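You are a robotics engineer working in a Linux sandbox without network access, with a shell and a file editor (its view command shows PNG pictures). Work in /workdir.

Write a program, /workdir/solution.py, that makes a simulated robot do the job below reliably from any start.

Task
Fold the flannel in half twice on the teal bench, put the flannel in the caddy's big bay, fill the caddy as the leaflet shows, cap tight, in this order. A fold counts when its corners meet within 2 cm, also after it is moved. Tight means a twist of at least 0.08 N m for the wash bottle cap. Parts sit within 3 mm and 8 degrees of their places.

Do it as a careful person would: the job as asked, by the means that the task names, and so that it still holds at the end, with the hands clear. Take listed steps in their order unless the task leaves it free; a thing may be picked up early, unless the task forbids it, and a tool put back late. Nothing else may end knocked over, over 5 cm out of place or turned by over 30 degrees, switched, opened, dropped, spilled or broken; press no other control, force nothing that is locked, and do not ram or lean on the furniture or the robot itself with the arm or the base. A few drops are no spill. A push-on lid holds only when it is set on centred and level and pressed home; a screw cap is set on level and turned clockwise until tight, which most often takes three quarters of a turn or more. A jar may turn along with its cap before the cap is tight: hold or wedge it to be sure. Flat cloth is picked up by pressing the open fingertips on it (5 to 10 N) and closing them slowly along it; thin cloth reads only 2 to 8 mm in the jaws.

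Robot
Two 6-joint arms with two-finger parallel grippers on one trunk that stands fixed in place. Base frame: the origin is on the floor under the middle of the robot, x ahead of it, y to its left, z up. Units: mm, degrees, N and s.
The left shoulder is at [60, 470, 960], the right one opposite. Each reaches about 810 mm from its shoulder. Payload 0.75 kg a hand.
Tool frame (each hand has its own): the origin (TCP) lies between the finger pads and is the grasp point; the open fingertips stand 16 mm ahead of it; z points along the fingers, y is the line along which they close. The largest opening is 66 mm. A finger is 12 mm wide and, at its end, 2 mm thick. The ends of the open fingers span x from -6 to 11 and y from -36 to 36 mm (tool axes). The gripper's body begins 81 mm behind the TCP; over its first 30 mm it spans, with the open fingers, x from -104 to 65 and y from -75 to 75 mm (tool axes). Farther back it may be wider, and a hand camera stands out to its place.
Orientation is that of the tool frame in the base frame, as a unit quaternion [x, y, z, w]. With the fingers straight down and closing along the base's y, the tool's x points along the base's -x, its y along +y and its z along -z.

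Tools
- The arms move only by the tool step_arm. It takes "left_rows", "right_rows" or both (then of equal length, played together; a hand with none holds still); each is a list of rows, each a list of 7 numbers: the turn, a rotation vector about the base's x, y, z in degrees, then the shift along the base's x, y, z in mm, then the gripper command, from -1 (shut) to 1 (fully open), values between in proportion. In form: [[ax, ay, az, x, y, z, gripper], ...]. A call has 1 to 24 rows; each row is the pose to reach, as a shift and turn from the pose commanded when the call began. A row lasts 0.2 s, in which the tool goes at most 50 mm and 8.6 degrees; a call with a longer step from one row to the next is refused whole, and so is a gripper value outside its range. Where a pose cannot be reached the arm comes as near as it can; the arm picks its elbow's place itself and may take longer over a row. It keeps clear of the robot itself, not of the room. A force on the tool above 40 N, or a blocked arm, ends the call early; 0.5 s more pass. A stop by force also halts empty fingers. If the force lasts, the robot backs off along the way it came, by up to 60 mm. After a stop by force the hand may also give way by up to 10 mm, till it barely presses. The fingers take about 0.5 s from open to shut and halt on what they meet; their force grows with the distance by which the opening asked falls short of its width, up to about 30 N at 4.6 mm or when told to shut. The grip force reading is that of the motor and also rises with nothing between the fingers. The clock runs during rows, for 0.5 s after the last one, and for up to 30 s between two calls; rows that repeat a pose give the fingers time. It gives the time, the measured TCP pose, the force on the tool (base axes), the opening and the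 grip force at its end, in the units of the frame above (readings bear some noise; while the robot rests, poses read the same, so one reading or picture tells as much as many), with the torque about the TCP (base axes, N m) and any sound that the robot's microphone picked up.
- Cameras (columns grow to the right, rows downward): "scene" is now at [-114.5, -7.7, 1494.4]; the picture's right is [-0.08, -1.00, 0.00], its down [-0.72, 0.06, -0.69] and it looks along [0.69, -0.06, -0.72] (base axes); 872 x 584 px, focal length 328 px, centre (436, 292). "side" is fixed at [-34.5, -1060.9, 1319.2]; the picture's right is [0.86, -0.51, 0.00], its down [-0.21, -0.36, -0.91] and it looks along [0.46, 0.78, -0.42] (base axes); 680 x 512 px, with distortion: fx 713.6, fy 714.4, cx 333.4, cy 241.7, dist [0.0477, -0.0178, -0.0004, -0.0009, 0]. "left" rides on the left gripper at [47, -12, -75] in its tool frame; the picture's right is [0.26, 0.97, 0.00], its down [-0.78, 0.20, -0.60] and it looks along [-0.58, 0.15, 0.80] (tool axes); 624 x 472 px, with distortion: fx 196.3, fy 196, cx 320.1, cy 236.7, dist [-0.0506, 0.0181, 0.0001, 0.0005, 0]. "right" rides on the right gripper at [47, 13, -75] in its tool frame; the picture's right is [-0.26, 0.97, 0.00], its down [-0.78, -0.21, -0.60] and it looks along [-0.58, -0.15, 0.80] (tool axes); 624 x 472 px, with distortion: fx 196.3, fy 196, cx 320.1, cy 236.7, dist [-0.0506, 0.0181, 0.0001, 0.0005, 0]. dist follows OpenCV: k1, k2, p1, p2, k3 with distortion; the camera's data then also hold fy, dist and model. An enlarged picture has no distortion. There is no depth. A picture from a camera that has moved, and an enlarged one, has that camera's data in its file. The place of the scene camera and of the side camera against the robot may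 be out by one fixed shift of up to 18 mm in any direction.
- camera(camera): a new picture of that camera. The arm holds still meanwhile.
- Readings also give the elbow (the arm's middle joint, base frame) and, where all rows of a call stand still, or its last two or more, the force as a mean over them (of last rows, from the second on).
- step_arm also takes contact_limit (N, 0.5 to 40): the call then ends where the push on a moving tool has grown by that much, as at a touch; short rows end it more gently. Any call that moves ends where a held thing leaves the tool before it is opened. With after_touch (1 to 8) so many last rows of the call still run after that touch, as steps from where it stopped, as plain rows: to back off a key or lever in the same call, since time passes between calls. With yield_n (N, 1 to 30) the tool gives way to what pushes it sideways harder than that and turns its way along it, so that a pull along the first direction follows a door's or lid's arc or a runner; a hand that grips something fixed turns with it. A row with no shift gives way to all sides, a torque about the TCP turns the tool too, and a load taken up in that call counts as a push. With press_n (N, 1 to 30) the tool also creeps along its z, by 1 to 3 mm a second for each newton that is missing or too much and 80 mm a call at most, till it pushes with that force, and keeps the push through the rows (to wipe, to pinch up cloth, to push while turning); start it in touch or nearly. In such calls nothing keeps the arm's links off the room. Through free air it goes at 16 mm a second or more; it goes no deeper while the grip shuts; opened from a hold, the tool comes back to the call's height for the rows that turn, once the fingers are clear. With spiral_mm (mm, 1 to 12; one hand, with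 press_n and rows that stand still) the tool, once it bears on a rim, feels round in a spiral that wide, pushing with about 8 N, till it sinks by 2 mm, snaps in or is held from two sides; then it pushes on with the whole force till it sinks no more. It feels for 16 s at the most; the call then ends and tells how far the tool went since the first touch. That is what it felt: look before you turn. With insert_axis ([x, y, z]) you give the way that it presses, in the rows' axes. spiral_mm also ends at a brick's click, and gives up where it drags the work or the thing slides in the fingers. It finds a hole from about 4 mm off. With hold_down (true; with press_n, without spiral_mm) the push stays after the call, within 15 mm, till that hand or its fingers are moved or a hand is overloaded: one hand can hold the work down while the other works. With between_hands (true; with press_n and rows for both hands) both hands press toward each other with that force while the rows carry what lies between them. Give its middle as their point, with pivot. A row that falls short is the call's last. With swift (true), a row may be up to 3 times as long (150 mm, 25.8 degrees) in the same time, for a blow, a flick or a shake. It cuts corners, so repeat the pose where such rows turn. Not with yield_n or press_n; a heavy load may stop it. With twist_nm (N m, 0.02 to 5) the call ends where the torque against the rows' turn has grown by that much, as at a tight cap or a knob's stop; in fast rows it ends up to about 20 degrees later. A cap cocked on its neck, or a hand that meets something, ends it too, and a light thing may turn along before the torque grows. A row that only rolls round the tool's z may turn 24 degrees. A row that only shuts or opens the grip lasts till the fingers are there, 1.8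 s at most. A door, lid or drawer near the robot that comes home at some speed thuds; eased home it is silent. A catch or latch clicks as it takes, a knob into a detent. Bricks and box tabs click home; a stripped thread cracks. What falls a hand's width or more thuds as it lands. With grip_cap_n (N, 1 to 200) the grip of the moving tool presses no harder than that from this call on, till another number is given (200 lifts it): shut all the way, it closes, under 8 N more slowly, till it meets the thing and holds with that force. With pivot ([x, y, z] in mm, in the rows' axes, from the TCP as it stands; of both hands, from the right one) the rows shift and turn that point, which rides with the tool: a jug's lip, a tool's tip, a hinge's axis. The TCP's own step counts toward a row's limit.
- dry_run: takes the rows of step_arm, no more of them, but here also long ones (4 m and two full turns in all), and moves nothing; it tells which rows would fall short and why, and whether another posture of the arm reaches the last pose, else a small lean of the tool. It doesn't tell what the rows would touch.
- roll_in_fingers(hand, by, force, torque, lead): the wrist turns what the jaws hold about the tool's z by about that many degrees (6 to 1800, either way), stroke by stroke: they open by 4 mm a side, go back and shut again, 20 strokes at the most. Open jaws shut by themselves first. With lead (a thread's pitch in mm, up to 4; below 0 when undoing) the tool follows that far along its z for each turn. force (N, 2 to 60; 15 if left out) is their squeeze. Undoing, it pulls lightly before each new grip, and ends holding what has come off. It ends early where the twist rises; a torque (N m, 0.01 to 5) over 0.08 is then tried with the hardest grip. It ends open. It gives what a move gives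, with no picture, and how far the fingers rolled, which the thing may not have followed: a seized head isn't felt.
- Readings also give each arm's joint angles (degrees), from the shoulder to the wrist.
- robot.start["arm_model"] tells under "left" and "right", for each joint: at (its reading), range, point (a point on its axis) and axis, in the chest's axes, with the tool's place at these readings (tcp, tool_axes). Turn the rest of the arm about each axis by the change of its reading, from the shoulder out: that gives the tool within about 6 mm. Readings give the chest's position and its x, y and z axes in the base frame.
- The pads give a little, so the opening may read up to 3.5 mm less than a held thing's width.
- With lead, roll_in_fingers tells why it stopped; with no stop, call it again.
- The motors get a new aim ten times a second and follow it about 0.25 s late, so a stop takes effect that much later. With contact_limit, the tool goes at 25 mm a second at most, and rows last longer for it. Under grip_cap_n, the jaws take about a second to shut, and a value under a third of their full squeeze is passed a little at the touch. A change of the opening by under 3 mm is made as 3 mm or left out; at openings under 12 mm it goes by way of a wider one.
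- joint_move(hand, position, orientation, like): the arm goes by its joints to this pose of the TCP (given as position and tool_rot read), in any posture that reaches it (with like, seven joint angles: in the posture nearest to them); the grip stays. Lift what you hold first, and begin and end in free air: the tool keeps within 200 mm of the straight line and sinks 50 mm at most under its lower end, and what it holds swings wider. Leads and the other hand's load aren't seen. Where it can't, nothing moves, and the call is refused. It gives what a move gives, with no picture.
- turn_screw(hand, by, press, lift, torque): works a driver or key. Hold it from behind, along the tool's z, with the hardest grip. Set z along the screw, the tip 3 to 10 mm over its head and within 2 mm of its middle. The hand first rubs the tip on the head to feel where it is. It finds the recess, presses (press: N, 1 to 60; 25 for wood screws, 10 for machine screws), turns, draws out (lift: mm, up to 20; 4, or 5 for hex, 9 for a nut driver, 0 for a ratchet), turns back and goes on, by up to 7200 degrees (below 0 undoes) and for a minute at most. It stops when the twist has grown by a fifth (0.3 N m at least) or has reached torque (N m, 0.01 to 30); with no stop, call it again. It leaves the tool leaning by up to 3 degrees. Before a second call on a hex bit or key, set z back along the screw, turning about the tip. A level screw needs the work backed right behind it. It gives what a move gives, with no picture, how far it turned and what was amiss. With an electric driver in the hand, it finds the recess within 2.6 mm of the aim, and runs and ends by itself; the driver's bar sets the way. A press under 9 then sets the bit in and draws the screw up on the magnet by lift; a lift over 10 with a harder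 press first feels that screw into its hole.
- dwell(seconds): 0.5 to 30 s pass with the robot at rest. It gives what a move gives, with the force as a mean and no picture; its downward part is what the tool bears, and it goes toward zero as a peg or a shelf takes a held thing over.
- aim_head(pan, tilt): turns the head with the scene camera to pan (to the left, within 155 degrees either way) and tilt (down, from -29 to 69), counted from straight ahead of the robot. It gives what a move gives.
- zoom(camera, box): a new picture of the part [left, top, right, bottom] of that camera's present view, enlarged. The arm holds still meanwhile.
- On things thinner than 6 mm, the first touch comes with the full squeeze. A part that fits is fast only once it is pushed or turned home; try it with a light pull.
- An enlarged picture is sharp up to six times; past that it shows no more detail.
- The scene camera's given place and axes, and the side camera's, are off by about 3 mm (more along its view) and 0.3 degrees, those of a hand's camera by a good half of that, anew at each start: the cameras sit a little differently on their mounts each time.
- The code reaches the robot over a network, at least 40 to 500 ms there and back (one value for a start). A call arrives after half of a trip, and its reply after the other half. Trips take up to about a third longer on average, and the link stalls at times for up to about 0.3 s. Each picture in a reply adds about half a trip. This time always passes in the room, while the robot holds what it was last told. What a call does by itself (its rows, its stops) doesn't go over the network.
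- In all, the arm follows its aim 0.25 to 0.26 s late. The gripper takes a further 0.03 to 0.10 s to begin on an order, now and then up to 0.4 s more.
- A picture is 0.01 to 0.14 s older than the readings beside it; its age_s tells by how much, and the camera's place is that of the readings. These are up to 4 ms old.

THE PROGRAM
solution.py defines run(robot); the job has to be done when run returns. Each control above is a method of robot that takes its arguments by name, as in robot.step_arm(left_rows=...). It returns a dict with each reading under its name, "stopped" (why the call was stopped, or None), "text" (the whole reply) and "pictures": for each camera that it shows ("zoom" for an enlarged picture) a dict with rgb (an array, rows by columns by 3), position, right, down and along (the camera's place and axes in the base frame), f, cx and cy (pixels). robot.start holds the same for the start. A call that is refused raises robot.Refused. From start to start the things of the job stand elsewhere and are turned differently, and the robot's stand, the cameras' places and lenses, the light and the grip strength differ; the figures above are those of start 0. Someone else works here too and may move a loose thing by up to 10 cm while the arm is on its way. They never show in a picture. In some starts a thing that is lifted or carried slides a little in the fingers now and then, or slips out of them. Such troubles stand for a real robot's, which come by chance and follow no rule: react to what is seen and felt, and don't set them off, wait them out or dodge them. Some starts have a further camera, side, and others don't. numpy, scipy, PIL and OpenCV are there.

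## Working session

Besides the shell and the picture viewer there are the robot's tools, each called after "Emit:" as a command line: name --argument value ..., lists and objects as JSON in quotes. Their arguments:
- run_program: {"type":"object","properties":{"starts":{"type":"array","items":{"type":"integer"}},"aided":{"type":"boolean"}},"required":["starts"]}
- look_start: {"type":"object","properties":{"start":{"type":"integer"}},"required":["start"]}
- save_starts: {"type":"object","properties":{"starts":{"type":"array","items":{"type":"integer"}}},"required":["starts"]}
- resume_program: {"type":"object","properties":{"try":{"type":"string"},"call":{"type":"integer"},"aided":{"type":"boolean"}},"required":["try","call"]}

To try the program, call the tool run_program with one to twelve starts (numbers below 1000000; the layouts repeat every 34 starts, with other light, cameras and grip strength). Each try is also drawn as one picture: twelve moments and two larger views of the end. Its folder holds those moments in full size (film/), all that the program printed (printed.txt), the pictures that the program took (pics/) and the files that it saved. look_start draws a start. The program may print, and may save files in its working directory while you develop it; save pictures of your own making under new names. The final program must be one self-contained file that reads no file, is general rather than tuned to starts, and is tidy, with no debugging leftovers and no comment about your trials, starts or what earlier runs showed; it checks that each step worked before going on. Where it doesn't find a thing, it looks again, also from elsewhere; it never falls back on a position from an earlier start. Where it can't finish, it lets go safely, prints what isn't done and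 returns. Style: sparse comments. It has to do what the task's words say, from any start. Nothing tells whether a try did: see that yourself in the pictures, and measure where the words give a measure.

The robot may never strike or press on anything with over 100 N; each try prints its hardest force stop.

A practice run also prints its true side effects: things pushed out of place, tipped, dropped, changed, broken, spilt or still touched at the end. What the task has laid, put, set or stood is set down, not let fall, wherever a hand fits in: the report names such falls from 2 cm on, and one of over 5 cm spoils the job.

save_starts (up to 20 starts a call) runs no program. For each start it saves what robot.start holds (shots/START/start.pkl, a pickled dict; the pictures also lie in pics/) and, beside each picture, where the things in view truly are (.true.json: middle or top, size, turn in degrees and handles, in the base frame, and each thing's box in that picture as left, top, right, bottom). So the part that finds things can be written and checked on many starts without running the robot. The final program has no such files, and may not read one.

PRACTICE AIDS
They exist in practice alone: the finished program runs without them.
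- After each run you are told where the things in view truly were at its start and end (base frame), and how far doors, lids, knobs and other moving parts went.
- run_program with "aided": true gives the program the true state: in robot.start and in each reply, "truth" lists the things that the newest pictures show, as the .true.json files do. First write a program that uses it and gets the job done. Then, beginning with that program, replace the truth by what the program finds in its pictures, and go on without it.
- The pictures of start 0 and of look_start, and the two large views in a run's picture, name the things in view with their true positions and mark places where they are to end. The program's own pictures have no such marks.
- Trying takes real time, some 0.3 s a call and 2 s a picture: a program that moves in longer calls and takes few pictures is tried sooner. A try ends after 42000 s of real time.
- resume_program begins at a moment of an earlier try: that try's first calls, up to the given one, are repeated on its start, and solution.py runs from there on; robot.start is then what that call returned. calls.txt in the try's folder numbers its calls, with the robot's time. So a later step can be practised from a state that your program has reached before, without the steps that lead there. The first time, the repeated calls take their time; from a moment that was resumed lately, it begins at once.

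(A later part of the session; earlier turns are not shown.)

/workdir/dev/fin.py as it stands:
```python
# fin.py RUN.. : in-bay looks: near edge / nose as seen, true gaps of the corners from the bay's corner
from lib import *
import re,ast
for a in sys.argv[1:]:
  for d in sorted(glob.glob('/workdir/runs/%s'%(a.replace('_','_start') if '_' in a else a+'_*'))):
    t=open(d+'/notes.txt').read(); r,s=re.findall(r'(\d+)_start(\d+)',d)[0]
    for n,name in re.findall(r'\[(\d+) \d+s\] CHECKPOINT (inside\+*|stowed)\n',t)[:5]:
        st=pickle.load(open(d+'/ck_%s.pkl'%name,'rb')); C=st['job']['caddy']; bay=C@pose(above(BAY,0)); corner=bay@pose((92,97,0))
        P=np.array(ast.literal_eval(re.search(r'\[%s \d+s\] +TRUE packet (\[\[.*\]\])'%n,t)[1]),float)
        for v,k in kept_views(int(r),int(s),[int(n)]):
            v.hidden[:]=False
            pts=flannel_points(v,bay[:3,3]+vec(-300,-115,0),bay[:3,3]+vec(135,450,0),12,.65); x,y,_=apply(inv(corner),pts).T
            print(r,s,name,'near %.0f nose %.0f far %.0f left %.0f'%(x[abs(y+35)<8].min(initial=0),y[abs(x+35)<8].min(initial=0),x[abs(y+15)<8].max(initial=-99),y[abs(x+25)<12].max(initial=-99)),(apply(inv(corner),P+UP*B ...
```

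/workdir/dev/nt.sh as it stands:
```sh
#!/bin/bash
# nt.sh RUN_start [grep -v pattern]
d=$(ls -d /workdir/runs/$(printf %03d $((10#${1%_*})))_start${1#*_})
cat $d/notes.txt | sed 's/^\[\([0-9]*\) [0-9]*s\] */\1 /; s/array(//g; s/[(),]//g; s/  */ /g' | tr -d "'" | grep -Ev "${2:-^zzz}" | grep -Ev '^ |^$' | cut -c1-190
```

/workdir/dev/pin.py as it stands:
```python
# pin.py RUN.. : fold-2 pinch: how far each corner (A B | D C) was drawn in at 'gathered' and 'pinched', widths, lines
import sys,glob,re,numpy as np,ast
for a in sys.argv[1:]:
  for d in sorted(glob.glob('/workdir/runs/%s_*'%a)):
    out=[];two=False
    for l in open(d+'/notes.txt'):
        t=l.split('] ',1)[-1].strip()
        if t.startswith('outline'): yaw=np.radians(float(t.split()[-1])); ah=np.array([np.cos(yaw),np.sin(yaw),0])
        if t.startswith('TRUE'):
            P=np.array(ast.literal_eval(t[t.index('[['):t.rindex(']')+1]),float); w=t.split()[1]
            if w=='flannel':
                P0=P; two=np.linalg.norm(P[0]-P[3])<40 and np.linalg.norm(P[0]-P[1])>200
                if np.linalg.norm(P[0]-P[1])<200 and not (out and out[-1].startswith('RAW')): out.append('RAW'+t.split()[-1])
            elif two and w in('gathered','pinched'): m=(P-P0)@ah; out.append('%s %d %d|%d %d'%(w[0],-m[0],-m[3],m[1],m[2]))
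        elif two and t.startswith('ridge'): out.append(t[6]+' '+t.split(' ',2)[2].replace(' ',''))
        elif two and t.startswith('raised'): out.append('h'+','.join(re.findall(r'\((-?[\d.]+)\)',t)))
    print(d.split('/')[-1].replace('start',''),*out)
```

```bash
cd /workdir
cd dev && python3 pk.py 164_27 && python3 pk.py 164_14 && python3 pk.py 164_6 && python3 pk.py 164_15 && python3 pin.py 164
```

```text
164_start27 fAB11DC3max304 fAB12DC3max304 fAB19DC5max23 
  110 q3 y0 159x160 8,17 15,18 14,14 t20 m23 s 
  127 q2 y4 174x150 8,17 15,17 14,14 t21 m23 s  K(166,-14,-180)
  148 q2 y7 172x142 2,6 4,8 4,12 t24 m13 s  squared -142
  149 q2 y7 172x142 2,6 4,8 5,12 t24 m13 s 
  168 q1 y6 150x162 17,10 20,12 21,12 t20 m24 s 
  185 q0 y2 153x146 16,12 20,14 21,14 t20 m25 s 
  202 q0 y-5 154x145 17,13 20,14 20,14 t20 m24 s  X
  227 q0 y3 153x156 12,12 11,14 2,10 t31 m18 s  K(151,-153,-174)
  237 q0 y5 157x146 2,12 3,14 12,13 t30 m24 s  stowed [148.
164_start14 fAB16DC12max311 fAB16DC14max312 fAB24DC19max40  STOPPED stop
  118 q3 y-1 167x154 2,24 29,27 15,14 t32 m40 s 
  136 q2 y2 169x160 2,24 29,27 15,15 t30 m40 s  K(164,-34,-183)
  158 q2 y6 172x141 2,10 11,11 11,10 t32 m16 s  squared -138
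  159 q2 y4 171x140 2,10 11,11 11,10 t32 m16 s 
  176 q1 y3 160x156 5,19 35,26 19,18 t31 m44 s 
  194 q0 y3 154x159 7,22 36,26 19,18 t27 m45 s 
  211 q0 y-4 151x156 7,23 37,27 20,17 t28 m46 s  X
  238 q0 y-3 156x167 6,19 34,25 20,13 t38 m42 s  K(167,-156,-191)
  248 q0 y1 163x149 5,9 0,9 25,5 t45 m30 s 
  259 q0 y5 158x168 10,19 39,24 26,15 t38 m46 s  K(154,-155,-164)
  270 q0 y-3 170x146 3,8 6,8 17,1 t42 m28 s  stowed [134.
164_start6 fAB10DC4max306 fAB11DC4max306 fAB17DC5max18  STOPPED stop
  112 q3 y1 158x153 9,14 14,10 11,14 t31 m18 s 
  132 q2 y-2 157x153 10,16 16,13 12,18 t29 m23 s  K(155,-7,-178)
  151 q2 y5 161x142 4,8 5,7 5,9 t30 m10 s  squared -144
  152 q2 y5 161x141 4,8 5,7 5,9 t30 m10 s 
  171 q1 y4 142x154 8,10 13,10 12,13 t26 m18 s 
  189 q0 y-9 167x145 13,21 21,27 18,29 t31 m34 s 
  206 q0 y-6 166x144 13,20 20,24 18,28 t31 m33 s  X
  233 q0 y-15 156x165 9,18 11,25 -6,16 t48 m31 s 
  244 q0 y-13 149x162 13,20 14,26 -6,18 t39 m30 s  K(162,-191,-153)
  254 q0 y5 169x134 0,10 2,18 18,3 t46 m35 s 
  263 q0 y-4 150x159 12,18 11,26 -12,9 t38 m28 s  K(159,-168,-150)
  274 q0 y3 164x132 3,8 4,15 18,-3 t47 m33 s 
  286 q0 y-2 150x161 14,18 15,27 -10,7 t39 m32 s  K(161,-174,-157)
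  296 q0 y2 166x132 1,14 1,20 15,-2 t47 m35 s 
  306 q0 y-7 151x162 13,21 13,29 -14,4 t39 m36 s  K(160,-176,-146)
  317 q0 y2 167x134 1,14 1,20 13,-2 t44 m36 s 
  328 q0 y1 153x163 17,23 17,33 -6,8 t40 m37 s  K(160,-170,-163)
  338 q0 y2 166x133 0,15 0,22 14,0 t46 m37 s 
  350 q0 y-1 154x162 17,24 17,33 -7,8 t38 m37 s  K(160,-173,-159) TROUBLE Trac
  360 q0 y2 168x131 1,15 0,22 13,-1 t44 m36 s 
  369 q0 y-3 153x161 15,24 14,35 -10,8 t39 m38 s  K(158,-172,-152)
  380 q0 y2 166x134 1,16 1,24 10,1 t44 m35 s 
  392 q0 y1 155x163 17,27 17,38 -6,10 t38 m41 s  K(160,-169,-162)
  403 q0 y2 164x132 0,15 1,24 14,-1 t44 m37 s 
  413 q0 y-4 154x162 16,28 15,38 -8,10 t38 m41 s  K(159,-174,-151)
  424 q0 y4 169x132 0,18 2,27 11,0 t43 m38 s 
  436 q0 y2 155x162 14,27 14,37 -9,9 t36 m40 s  K(159,-171,-163)
  447 q0 y1 174x129 -3,1 -1,11 12,-14 t47 m40 s 
  456 q0 y-5 155x158 12,27 11,37 -11,9 t36 m39 s  K(155,-173,-145)
  467 q0 y1 174x131 -2,12 0,22 9,-5 t44 m39 s 
  478 q0 y-0 155x163 15,29 15,39 -10,10 t36 m42 s  K(159,-176,-158)
  489 q0 y-1 176x129 -2,3 0,12 5,-16 t45 m41 s  stowed [134.
164_start15 fAB16DC11max308 fAB17DC16max311 fAB17DC16max309 fAB19DC21max34  STOPPED righ STOPPED the 
  124 q3 y1 169x147 1,19 30,14 13,2 t28 m34 s 
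  142 q2 y-2 162x165 1,20 31,21 16,9 t28 m38 s  K(153,-43,-178)
  162 q2 y10 159x154 -4,13 2,9 0,1 t31 m26 s  squared -137
  163 q2 y10 159x154 -4,13 2,9 0,1 t31 m26 s 
  180 q1 y10 167x143 12,14 39,14 23,3 t27 m41 s 
  198 q0 y-1 151x162 12,16 40,16 24,5 t27 m43 s 
  218 q0 y-5 151x163 12,16 42,13 26,2 t25 m44 s  X
  243 q0 y-4 151x175 21,20 52,18 33,4 t35 m55 s  K(171,-169,-173)
  253 q0 y6 178x141 4,17 3,11 25,2 t46 m38 s 
  264 q0 y5 152x170 18,18 44,16 32,7 t37 m47 s  K(168,-163,-175)
  275 q0 y3 166x148 3,8 3,6 27,0 t49 m34 s 
  286 q0 y6 152x169 17,12 52,14 34,6 t38 m53 s  K(157,-153,-168)
  297 q0 y6 168x147 8,14 9,13 27,9 t39 m39 s 
  309 q0 y5 152x167 17,14 48,18 33,9 t37 m51 s  K(163,-158,-174)
  320 q0 y3 164x145 9,3 4,4 28,1 t45 m32 s 
  331 q0 y4 150x165 14,8 45,11 29,4 t37 m46 s  K(160,-156,-169)
  341 q0 y11 166x145 6,13 2,12 24,9 t39 m34 s 
  350 q0 y7 156x162 15,12 39,10 30,4 t36 m40 s  K(149,-157,-162)
  363 q0 y1 163x135 16,2 19,4 19,1 t47 m20 s  stowed [135.
164_0 g 17 14|18 17 h0.9,0.2 p 14 11|19 18 l 5.80[-41.5,47.8] r 8.60[-49.0,None] RAW31
164_14 g 19 11|17 18 h2.8,0.6 p 21 23|15 13 l 3.10[-43.5,47.0] r 2.00[-43.7,41.2] RAW40
164_15 g 14 11|19 18 h2.6,4.6 p 15 22|21 14 l 3.20[-38.0,None] r 2.10[-44.5,48.7] RAW34
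164_16 g 14 12|18 16
164_2 g 15 13|16 16 h3.9,1.1 p 15 13|17 17 l 5.90[-43.0,46.0] r 2.60[-47.8,39.5] RAW24
164_27 g 17 15|16 16 h1.9,2.4 p 15 12|15 14 l 6.20[-44.2,49.5] r 2.90[-40.5,43.3] RAW23
164_5 g 13 14|16 16 h3.2,-0.3 p 14 14|11 13 l 3.10[-46.8,43.7] r 2.50[-37.0,46.0] RAW24
164_6 g 12 12|19 18 h2.3,1.5 p 13 11|14 15 l 6.40[-44.0,49.0] r 2.00[-49.8,48.8] RAW18
164_7 g 14 12|20 18 h1.5,0.3 p 15 12|13 13 l 6.10[-45.3,None] r 2.70[-41.2,32.8] RAW17
164_9 g 13 11|19 18 h2.2,0.4 p 12 11|16 15 l 6.50[-45.0,49.0] r 2.20[-43.0,None] RAW26
```

```bash
cd /workdir/dev && python3 fin.py 164 | head -70; cat pk.py
```

```text
164 0 inside near -155 nose -167 far -24 left -17 [[0, -41, 0], [-22, -16, 0], [-26, -18, 2], [-21, -23, 4]]
164 0 inside+ near -177 nose -156 far -34 left -13 [[-19, -34, 0], [-39, -12, 0], [-42, -12, 2], [-39, -12, 3]]
164 0 stowed near -142 nose -132 far 20 left 1 [[-2, -5, 0], [-3, -2, 0], [-4, -1, 1], [-2, 0, 3]]
164 14 inside near -151 nose -197 far -99 left -30 [[0, -66, 0], [-19, -59, 3], [-24, -31, 0], [-13, -45, 1]]
164 14 inside+ near -175 nose -169 far -29 left -13 [[-15, -38, 0], [-35, -30, 3], [-43, -1, 0], [-33, -13, 0]]
164 14 stowed near -140 nose -134 far 27 left 6 [[-1, -7, 0], [-9, -4, 21], [-9, -1, 0], [-1, 10, 22]]
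164 15 inside near -151 nose -173 far -22 left -13 [[-6, -67, 0], [-24, -45, 1], [-19, -14, 0], [-7, -34, 0]]
164 15 inside+ near -176 nose -157 far -25 left -8 [[-22, -44, 0], [-41, -27, 6], [-42, 0, 0], [-32, -12, 10]]
164 15 inside++ near -170 nose -160 far -28 left -16 [[-18, -51, 0], [-32, -34, 2], [-37, 0, 0], [-27, -18, 1]]
164 15 inside+++ near -172 nose -155 far -22 left -13 [[-18, -47, 0], [-34, -30, 7], [-40, 0, 0], [-30, -15, 5]]
164 15 inside++++ near -164 nose -154 far -21 left -10 [[-21, -45, 0], [-30, -32, 3], [-35, 0, 0], [-27, -16, 1]]
164 2 inside near -155 nose -183 far -93 left -29 [[-8, -50, 0], [-18, -32, 0], [-20, -31, 1], [-14, -35, 2]]
164 2 stowed near -148 nose -126 far 15 left -1 [[0, -3, 2], [-9, -2, 0], [-10, -1, 1], [-5, -1, 5]]
164 27 inside near -167 nose -172 far -33 left -17 [[-19, -28, 0], [-32, -17, 1], [-34, -18, 2], [-29, -26, 4]]
164 27 stowed near -149 nose -136 far -3 left 7 [[-7, -3, 0], [-19, -2, 0], [-21, -1, 3], [-21, 8, 16]]
164 5 inside near -163 nose -171 far -16 left -16 [[-14, -29, 0], [-21, -24, 1], [-18, -18, 3], [-17, -21, 4]]
164 5 stowed near -142 nose -126 far 20 left -1 [[-1, -5, 0], [-2, -3, 0], [-1, -2, 1], [-1, -1, 2]]
164 6 inside near -165 nose -149 far -38 left -24 [[-9, -45, 0], [-25, -28, 1], [-31, -25, 3], [-28, -47, 4]]
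164 6 inside+ near -160 nose -159 far -10 left -1 [[-6, -14, 0], [-23, -1, 1], [-31, -1, 2], [-16, -25, 4]]
164 6 inside++ near -169 nose -161 far -23 left -12 [[-20, -18, 0], [-37, -3, 1], [-46, -2, 1], [-27, -28, 3]]
164 6 inside+++ near -163 nose -163 far -14 left -1 [[-11, -17, 0], [-30, -2, 0], [-38, -1, 1], [-17, -30, 4]]
164 6 inside++++ near -173 nose -161 far -27 left -16 [[-23, -17, 0], [-46, -1, 0], [-56, -1, 1], [-31, -23, 4]]
164 7 inside near -166 nose -172 far -71 left -26 [[-14, -47, 0], [-31, -33, 0], [-29, -28, 1], [-29, -42, 4]]
164 7 inside+ near -169 nose -167 far -28 left -15 [[-19, -33, 0], [-29, -22, 0], [-28, -16, 0], [-33, -23, 5]]
164 7 inside++ near -162 nose -165 far -26 left -12 [[-19, -35, 0], [-27, -22, 0], [-25, -14, 0], [-31, -22, 3]]
164 7 inside+++ near -164 nose -170 far -28 left -13 [[-20, -37, 0], [-30, -23, 0], [-26, -15, 0], [-32, -25, 4]]
164 7 inside++++ near -163 nose -164 far -26 left -7 [[-21, -32, 0], [-31, -17, 0], [-25, -8, 0], [-31, -19, 4]]
164 9 inside near -149 nose -166 far -1 left -15 [[0, -42, 0], [-16, -24, 0], [1, -29, 19], [2, -29, 22]]
164 9 stowed near -141 nose -118 far 13 left -0 [[0, -4, 1], [-15, -1, 0], [-1, -2, 1], [-1, -1, 3]]
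# pk.py RUN[_start] : per look at the packet: call, B/C/D relative to A in the packet's frame (along: + = sticks out; side: + = inside), max
import sys,glob,re,numpy as np,ast
for a in sys.argv[1:]:
  for d in sorted(glob.glob('/workdir/runs/%s'%(a.replace('_','_start') if '_' in a else a+'_*'))):
    out=[];head=None;ev=''
    for l in open(d+'/notes.txt'):
        m=re.match(r'\[(\d+) \d+s\] *(.*)',l)
        if not m: continue
        n,t=m.groups()
        if t.startswith('packet '):
            yaw,h=map(float,t.split()[-2:]); q=round((45-h)/90)%4; head=yaw+90-90*q; size=re.findall(r'\] \[ ?([\d.]+) +([\d.]+)',t)[0]; stag=re.findall(r'stagger (\d+)',t)
        elif t.startswith(('knock','tuck')): ev+=' K(%s)'%','.join('%.0f'%float(x) for x in t.split()[1:])
        elif t.startswith('crease'): ev+=' X'
        elif t.startswith(('STOPPED','TROUBLE','squared','stowed')): ev+=' '+t[:12]
        elif t.startswith('TRUE flannel'): f=t[t.index('AB'):]; out.append('f'+f.replace(' ','')) if int(f.split()[1])<60 or int(f.split()[3])<60 else 0
        elif t.startswith('TRUE packet'):
            P=np.array(ast.literal_eval(t[t.index('['):t.rindex(']')+1]),float); c,s=np.cos(np.radians(head)),np.sin(np.radians(head))
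            Q=(P-P[0])[:,:2]@np.array([[c,-s],[s,c]])
            out.append('%s\n  %s q%d y%.0f %.0fx%.0f %s t%.0f m%s s%s'%(ev,n,q,yaw,*map(float,size),' '.join('%d,%d'%tuple(Q[k].round()) for k in (3,2,1)),float(t.split('top')[1].split()[0]),t.split()[-1],''.join(stag))); ev=''
    print(d.split('/')[-1],' '.join(out),ev)
```

```bash
cd /workdir/dev && ./nt.sh 164_16 'press|line|tips' | head -90 | cut -c1-200
```

```text
7 survey 0.77 0.93 1042 [ 487.89 -178.8 752.75] [-0.16 0.01 0.02]
9 sight left 0.77 331 [-1.02 -7.85 3.29 -0.89 1.66 1.24]
11 sight left 0.80 147 [0.71 0.78 0.48 0.04 0.34 0.07]
13 sight left 0.61 167 [ 1.35 1.76 -1.01 0.1 0.22 0.16]
15 sight left 0.73 278 [ 2.67 -0.41 -0.29 -0.01 0.11 0.17]
17 sight left 0.94 283 [ 0.58 -0.29 -0.1 -0.03 0.13 0.02]
21 sight right 0.91 454 [ 3.93 -7.18 -2.7 -2.08 -1.81 3. ]
23 sight right 0.94 606 [-1.2 -0.49 -0.12 0.02 0. 0.03]
25 sight right 0.92 436 [ 0.01 -0.12 0.88 -0.14 -0. 0.01]
27 sight right 0.82 388 [-0.11 0.1 -0.61 -0.08 0.1 0.04]
29 sight right 0.99 673 [-0.17 -0.17 -0.35 -0.1 -0.05 -0.03]
31 CHECKPOINT cal
32 TRUE flannel [[381 330 1] [336 31 1] [636 -21 1] [681 278 3]] top 4.00 AB 304 DC 304 max 434
32 CHECKPOINT placed1
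44 TRUE pinched [[405 329 1] [355 30 1] [617 -18 1] [662 281 3]] top 17.00 AB 261 DC 266 max 407
45 ridge left 2.10 [-40.0 45.0]
46 ridge right 2.10 [-41.3 42.3]
48 TRUE lifted [[537 300 19] [476 6 31] [486 2 27] [542 297 27]] top 179.00 AB 10 DC 11 max 302
49 CHECKPOINT hung1
52 CHECKPOINT fold1
57 TRUE flannel [[375 262 3] [379 -41 2] [383 -45 1] [386 257 1]] top 15.00 AB 12 DC 6 max 307
64 slid [left [ 5.6 -1.8 7.2] right [-2.2 -8.2 7.3]]
70 TRUE flannel [[589 110 3] [287 87 2] [284 83 1] [584 100 1]] top 14.00 AB 11 DC 5 max 306
70 CHECKPOINT placed2
81 TRUE gathered [[574 111 3] [305 89 2] [300 85 1] [571 101 1]] top 20.00 AB 11 DC 6 max 275
82 STOP stopped in row 2 right hand: the held thing left the tool; the commanded pose is now the measured one
82 STOPPED stopped in row 2 right hand: the held thing left the tool; the commanded pose is now the measured one
91 TRUE flannel [[573 117 3] [302 89 2] [298 86 1] [570 107 1]] top 26.00 AB 11 DC 5 max 277
91 CHECKPOINT placed2+
100 TRUE flannel [[573 117 3] [302 89 2] [298 86 1] [570 107 1]] top 26.00 AB 11 DC 5 max 277
100 CHECKPOINT placed2++
109 TRUE flannel [[573 117 3] [302 89 2] [298 86 1] [570 107 1]] top 26.00 AB 11 DC 5 max 277
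109 CHECKPOINT placed2+++
118 TRUE flannel [[573 117 3] [302 89 2] [298 86 1] [570 107 1]] top 26.00 AB 11 DC 5 max 277
118 CHECKPOINT placed2++++
127 TRUE flannel [[573 117 3] [302 89 2] [298 86 1] [570 107 1]] top 26.00 AB 11 DC 5 max 277
127 CHECKPOINT placed2+++++
136 TRUE flannel [[573 117 3] [302 89 2] [298 86 1] [570 107 1]] top 26.00 AB 11 DC 5 max 277
136 CHECKPOINT placed2++++++
145 TRUE flannel [[573 117 3] [302 89 2] [298 86 1] [570 107 1]] top 26.00 AB 11 DC 5 max 277
145 CHECKPOINT placed2+++++++
154 TRUE flannel [[573 117 3] [302 89 2] [298 86 1] [570 107 1]] top 26.00 AB 11 DC 5 max 277
154 CHECKPOINT placed2++++++++
163 TRUE flannel [[573 117 3] [302 89 2] [298 86 1] [570 107 1]] top 26.00 AB 11 DC 5 max 277
163 CHECKPOINT placed2+++++++++
172 TRUE flannel [[573 117 3] [302 89 2] [298 86 1] [570 107 1]] top 26.00 AB 11 DC 5 max 277
172 CHECKPOINT placed2++++++++++
181 TRUE flannel [[573 117 3] [302 89 2] [298 86 1] [570 107 1]] top 26.00 AB 11 DC 5 max 277
181 CHECKPOINT placed2+++++++++++
185 TROUBLE Traceback most recent call last:
<run_path>.Trouble: the flannel could not be folded
192 TRUE flannel [[573 117 3] [302 89 2] [298 86 1] [570 107 1]] top 26.00 AB 11 DC 5 max 277
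192 CHECKPOINT placed2++++++++++++
201 TRUE flannel [[573 117 3] [302 89 2] [298 86 1] [570 107 1]] top 26.00 AB 11 DC 5 max 277
201 CHECKPOINT placed2+++++++++++++
210 TRUE flannel [[573 117 3] [302 89 2] [298 86 1] [570 107 1]] top 26.00 AB 11 DC 5 max 277
210 CHECKPOINT placed2++++++++++++++
219 TRUE flannel [[573 117 3] [302 89 2] [298 86 1] [570 107 1]] top 26.00 AB 11 DC 5 max 277
219 CHECKPOINT placed2+++++++++++++++
228 TRUE flannel [[573 117 3] [302 89 2] [298 86 1] [570 107 1]] top 26.00 AB 11 DC 5 max 277
228 CHECKPOINT placed2++++++++++++++++
237 TRUE flannel [[573 117 3] [302 89 2] [298 86 1] [570 107 1]] top 26.00 AB 11 DC 5 max 277
237 CHECKPOINT placed2+++++++++++++++++
246 TRUE flannel [[573 117 3] [302 89 2] [298 86 1] [570 107 1]] top 26.00 AB 11 DC 5 max 277
246 CHECKPOINT placed2++++++++++++++++++
255 TRUE flannel [[573 117 3] [302 89 2] [298 86 1] [570 107 1]] top 26.00 AB 11 DC 5 max 277
255 CHECKPOINT placed2+++++++++++++++++++
264 TRUE flannel [[573 117 3] [302 89 2] [298 86 1] [570 107 1]] top 26.00 AB 11 DC 5 max 277
264 CHECKPOINT placed2++++++++++++++++++++
273 TRUE flannel [[573 117 3] [302 89 2] [298 86 1] [570 107 1]] top 26.00 AB 11 DC 5 max 277
273 CHECKPOINT placed2+++++++++++++++++++++
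282 TRUE flannel [[573 117 3] [302 89 2] [298 86 1] [570 107 1]] top 26.00 AB 11 DC 5 max 277
282 CHECKPOINT placed2++++++++++++++++++++++
291 TRUE flannel [[573 117 3] [302 89 2] [298 86 1] [570 107 1]] top 26.00 AB 11 DC 5 max 277
291 CHECKPOINT placed2+++++++++++++++++++++++
300 TRUE flannel [[573 117 3] [302 89 2] [298 86 1] [570 107 1]] top 26.00 AB 11 DC 5 max 277
300 CHECKPOINT placed2++++++++++++++++++++++++
309 TRUE flannel [[573 117 3] [302 89 2] [298 86 1] [570 107 1]] top 26.00 AB 11 DC 5 max 277
309 CHECKPOINT placed2+++++++++++++++++++++++++
313 TROUBLE Traceback most recent call last:
<run_path>.Trouble: the flannel could not be folded
320 TRUE flannel [[573 117 3] [302 89 2] [298 86 1] [570 107 1]] top 26.00 AB 11 DC 5 max 277
320 CHECKPOINT placed2++++++++++++++++++++++++++
329 TRUE flannel [[573 117 3] [302 89 2] [298 86 1] [570 107 1]] top 26.00 AB 11 DC 5 max 277
329 CHECKPOINT placed2+++++++++++++++++++++++++++
338 TRUE flannel [[573 117 3] [302 89 2] [298 86 1] [570 107 1]] top 26.00 AB 11 DC 5 max 277
338 CHECKPOINT placed2++++++++++++++++++++++++++++
347 TRUE flannel [[573 117 3] [302 89 2] [298 86 1] [570 107 1]] top 26.00 AB 11 DC 5 max 277
347 CHECKPOINT placed2+++++++++++++++++++++++++++++
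356 TRUE flannel [[573 117 3] [302 89 2] [298 86 1] [570 107 1]] top 26.00 AB 11 DC 5 max 277
```

```bash
cd /workdir/dev && python3 pk.py 164_7 | head -20; ./nt.sh 164_7 'press|line|tips' | sed -n '30,50p' | cut -c1-220
```

```text
164_start7 fAB13DC4max305 fAB12DC5max304 fAB9DC2max17  STOPPED stop
  124 q3 y5 156x155 6,7 13,11 12,9 t21 m17 s 
  141 q2 y0 164x149 5,8 12,13 11,12 t23 m18 s  K(164,-89,-177)
  162 q2 y9 174x142 3,4 4,5 4,4 t25 m7 s  K(168,-96,-155)
  184 q2 y13 187x127 1,2 3,8 2,5 t36 m8 s  K(175,-102,-154)
  203 q2 y9 184x114 0,0 0,-3 -1,-7 t37 m7 s  squared -134
  204 q2 y9 184x114 0,0 0,-3 -1,-7 t37 m7 s 
  221 q1 y-13 148x151 0,2 1,-2 5,-3 t21 m7 s 
  239 q0 y-5 164x144 11,16 17,22 16,23 t17 m29 s 
  256 q0 y-4 163x144 11,15 17,21 17,22 t17 m28 s  X
  285 q0 y3 158x158 13,14 19,21 3,19 t48 m28 s 
  302 q0 y-7 156x155 12,15 19,17 4,15 t27 m26 s  X
  329 q0 y-9 160x157 14,17 19,16 5,15 t28 m25 s  K(161,-167,-175)
  339 q0 y-6 159x140 2,8 2,7 13,9 t40 m26 s 
  348 q0 y-4 156x166 11,10 17,8 11,14 t28 m19 s  K(155,-160,-167)
  360 q0 y-9 162x141 1,2 2,0 12,3 t43 m35 s 
  369 q0 y-6 153x167 13,7 22,5 13,11 t29 m22 s  K(157,-164,-162)
  380 q0 y-8 160x142 1,2 2,1 15,4 t44 m33 s 
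  390 q0 y-6 154x168 14,9 23,5 13,11 t29 m23 s  K(165,-163,-172)
  400 q0 y-9 161x139 1,6 3,2 20,4 t47 m32 s 
106 raised [np.float641.5 np.float640.3] [-4 -3]
108 TRUE pinched [[516 204 3] [244 187 2] [242 183 1] [515 195 1]] top 25.00 AB 9 DC 5 max 275
109 ridge left 6.10 [-45.3 None]
110 ridge right 2.70 [-41.2 32.8]
112 TRUE lifted [[387 202 23] [369 196 26] [370 191 22] [383 197 23]] top 176.00 AB 6 DC 6 max 20
113 CHECKPOINT hung2
116 CHECKPOINT fold2
123 TRUE flannel [[330 202 1] [319 192 5] [318 190 4] [325 195 3]] top 21.00 AB 9 DC 2 max 17
124 follow 0.91 894 [ 0.01 0.02 0.06 -0.01 0.01 0. ]
124 packet [[-140.0 260.0] [-125.0 115.0] [14.0 135.0] [12.0 276.0]] [155.97 155.11] 5.25 135.00
124 TRUE packet [[330 202 1] [319 192 5] [318 190 4] [325 195 3]] top 21.00 AB 9 DC 2 max 17
129 slid [left [ 4.7 -0.8 -0.7] right [-8.1 -8.7 7.3]]
141 follow 0.90 891 [ 0.01 0. 0.05 -0.01 0.01 -0. ]
141 packet [[-137.0 278.0] [-141.0 148.0] [19.0 140.0] [11.0 282.0]] [164. 149.] 0.00 -135.00
141 TRUE packet [[319 76 1] [331 65 5] [332 64 4] [327 71 3]] top 23.00 AB 10 DC 2 max 18
141 CHECKPOINT turned
141 knock 164.00 -89.31 -177.01
152 TRUE sided [[354 38 1] [358 32 3] [359 32 1] [357 34 1]] top 33.00 AB 5 DC 2 max 8
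162 follow 0.90 859 [ 0.08 -0.03 -0.06 -0.01 -0. -0. ]
162 packet [[-129.0 232.0] [-105.0 105.0] [46.0 119.0] [13.0 250.0]] [173.97 141.7 ] 9.18 -135.00
162 TRUE packet [[352 35 1] [357 32 3] [358 32 1] [356 33 1]] top 25.00 AB 4 DC 2 max 7
```

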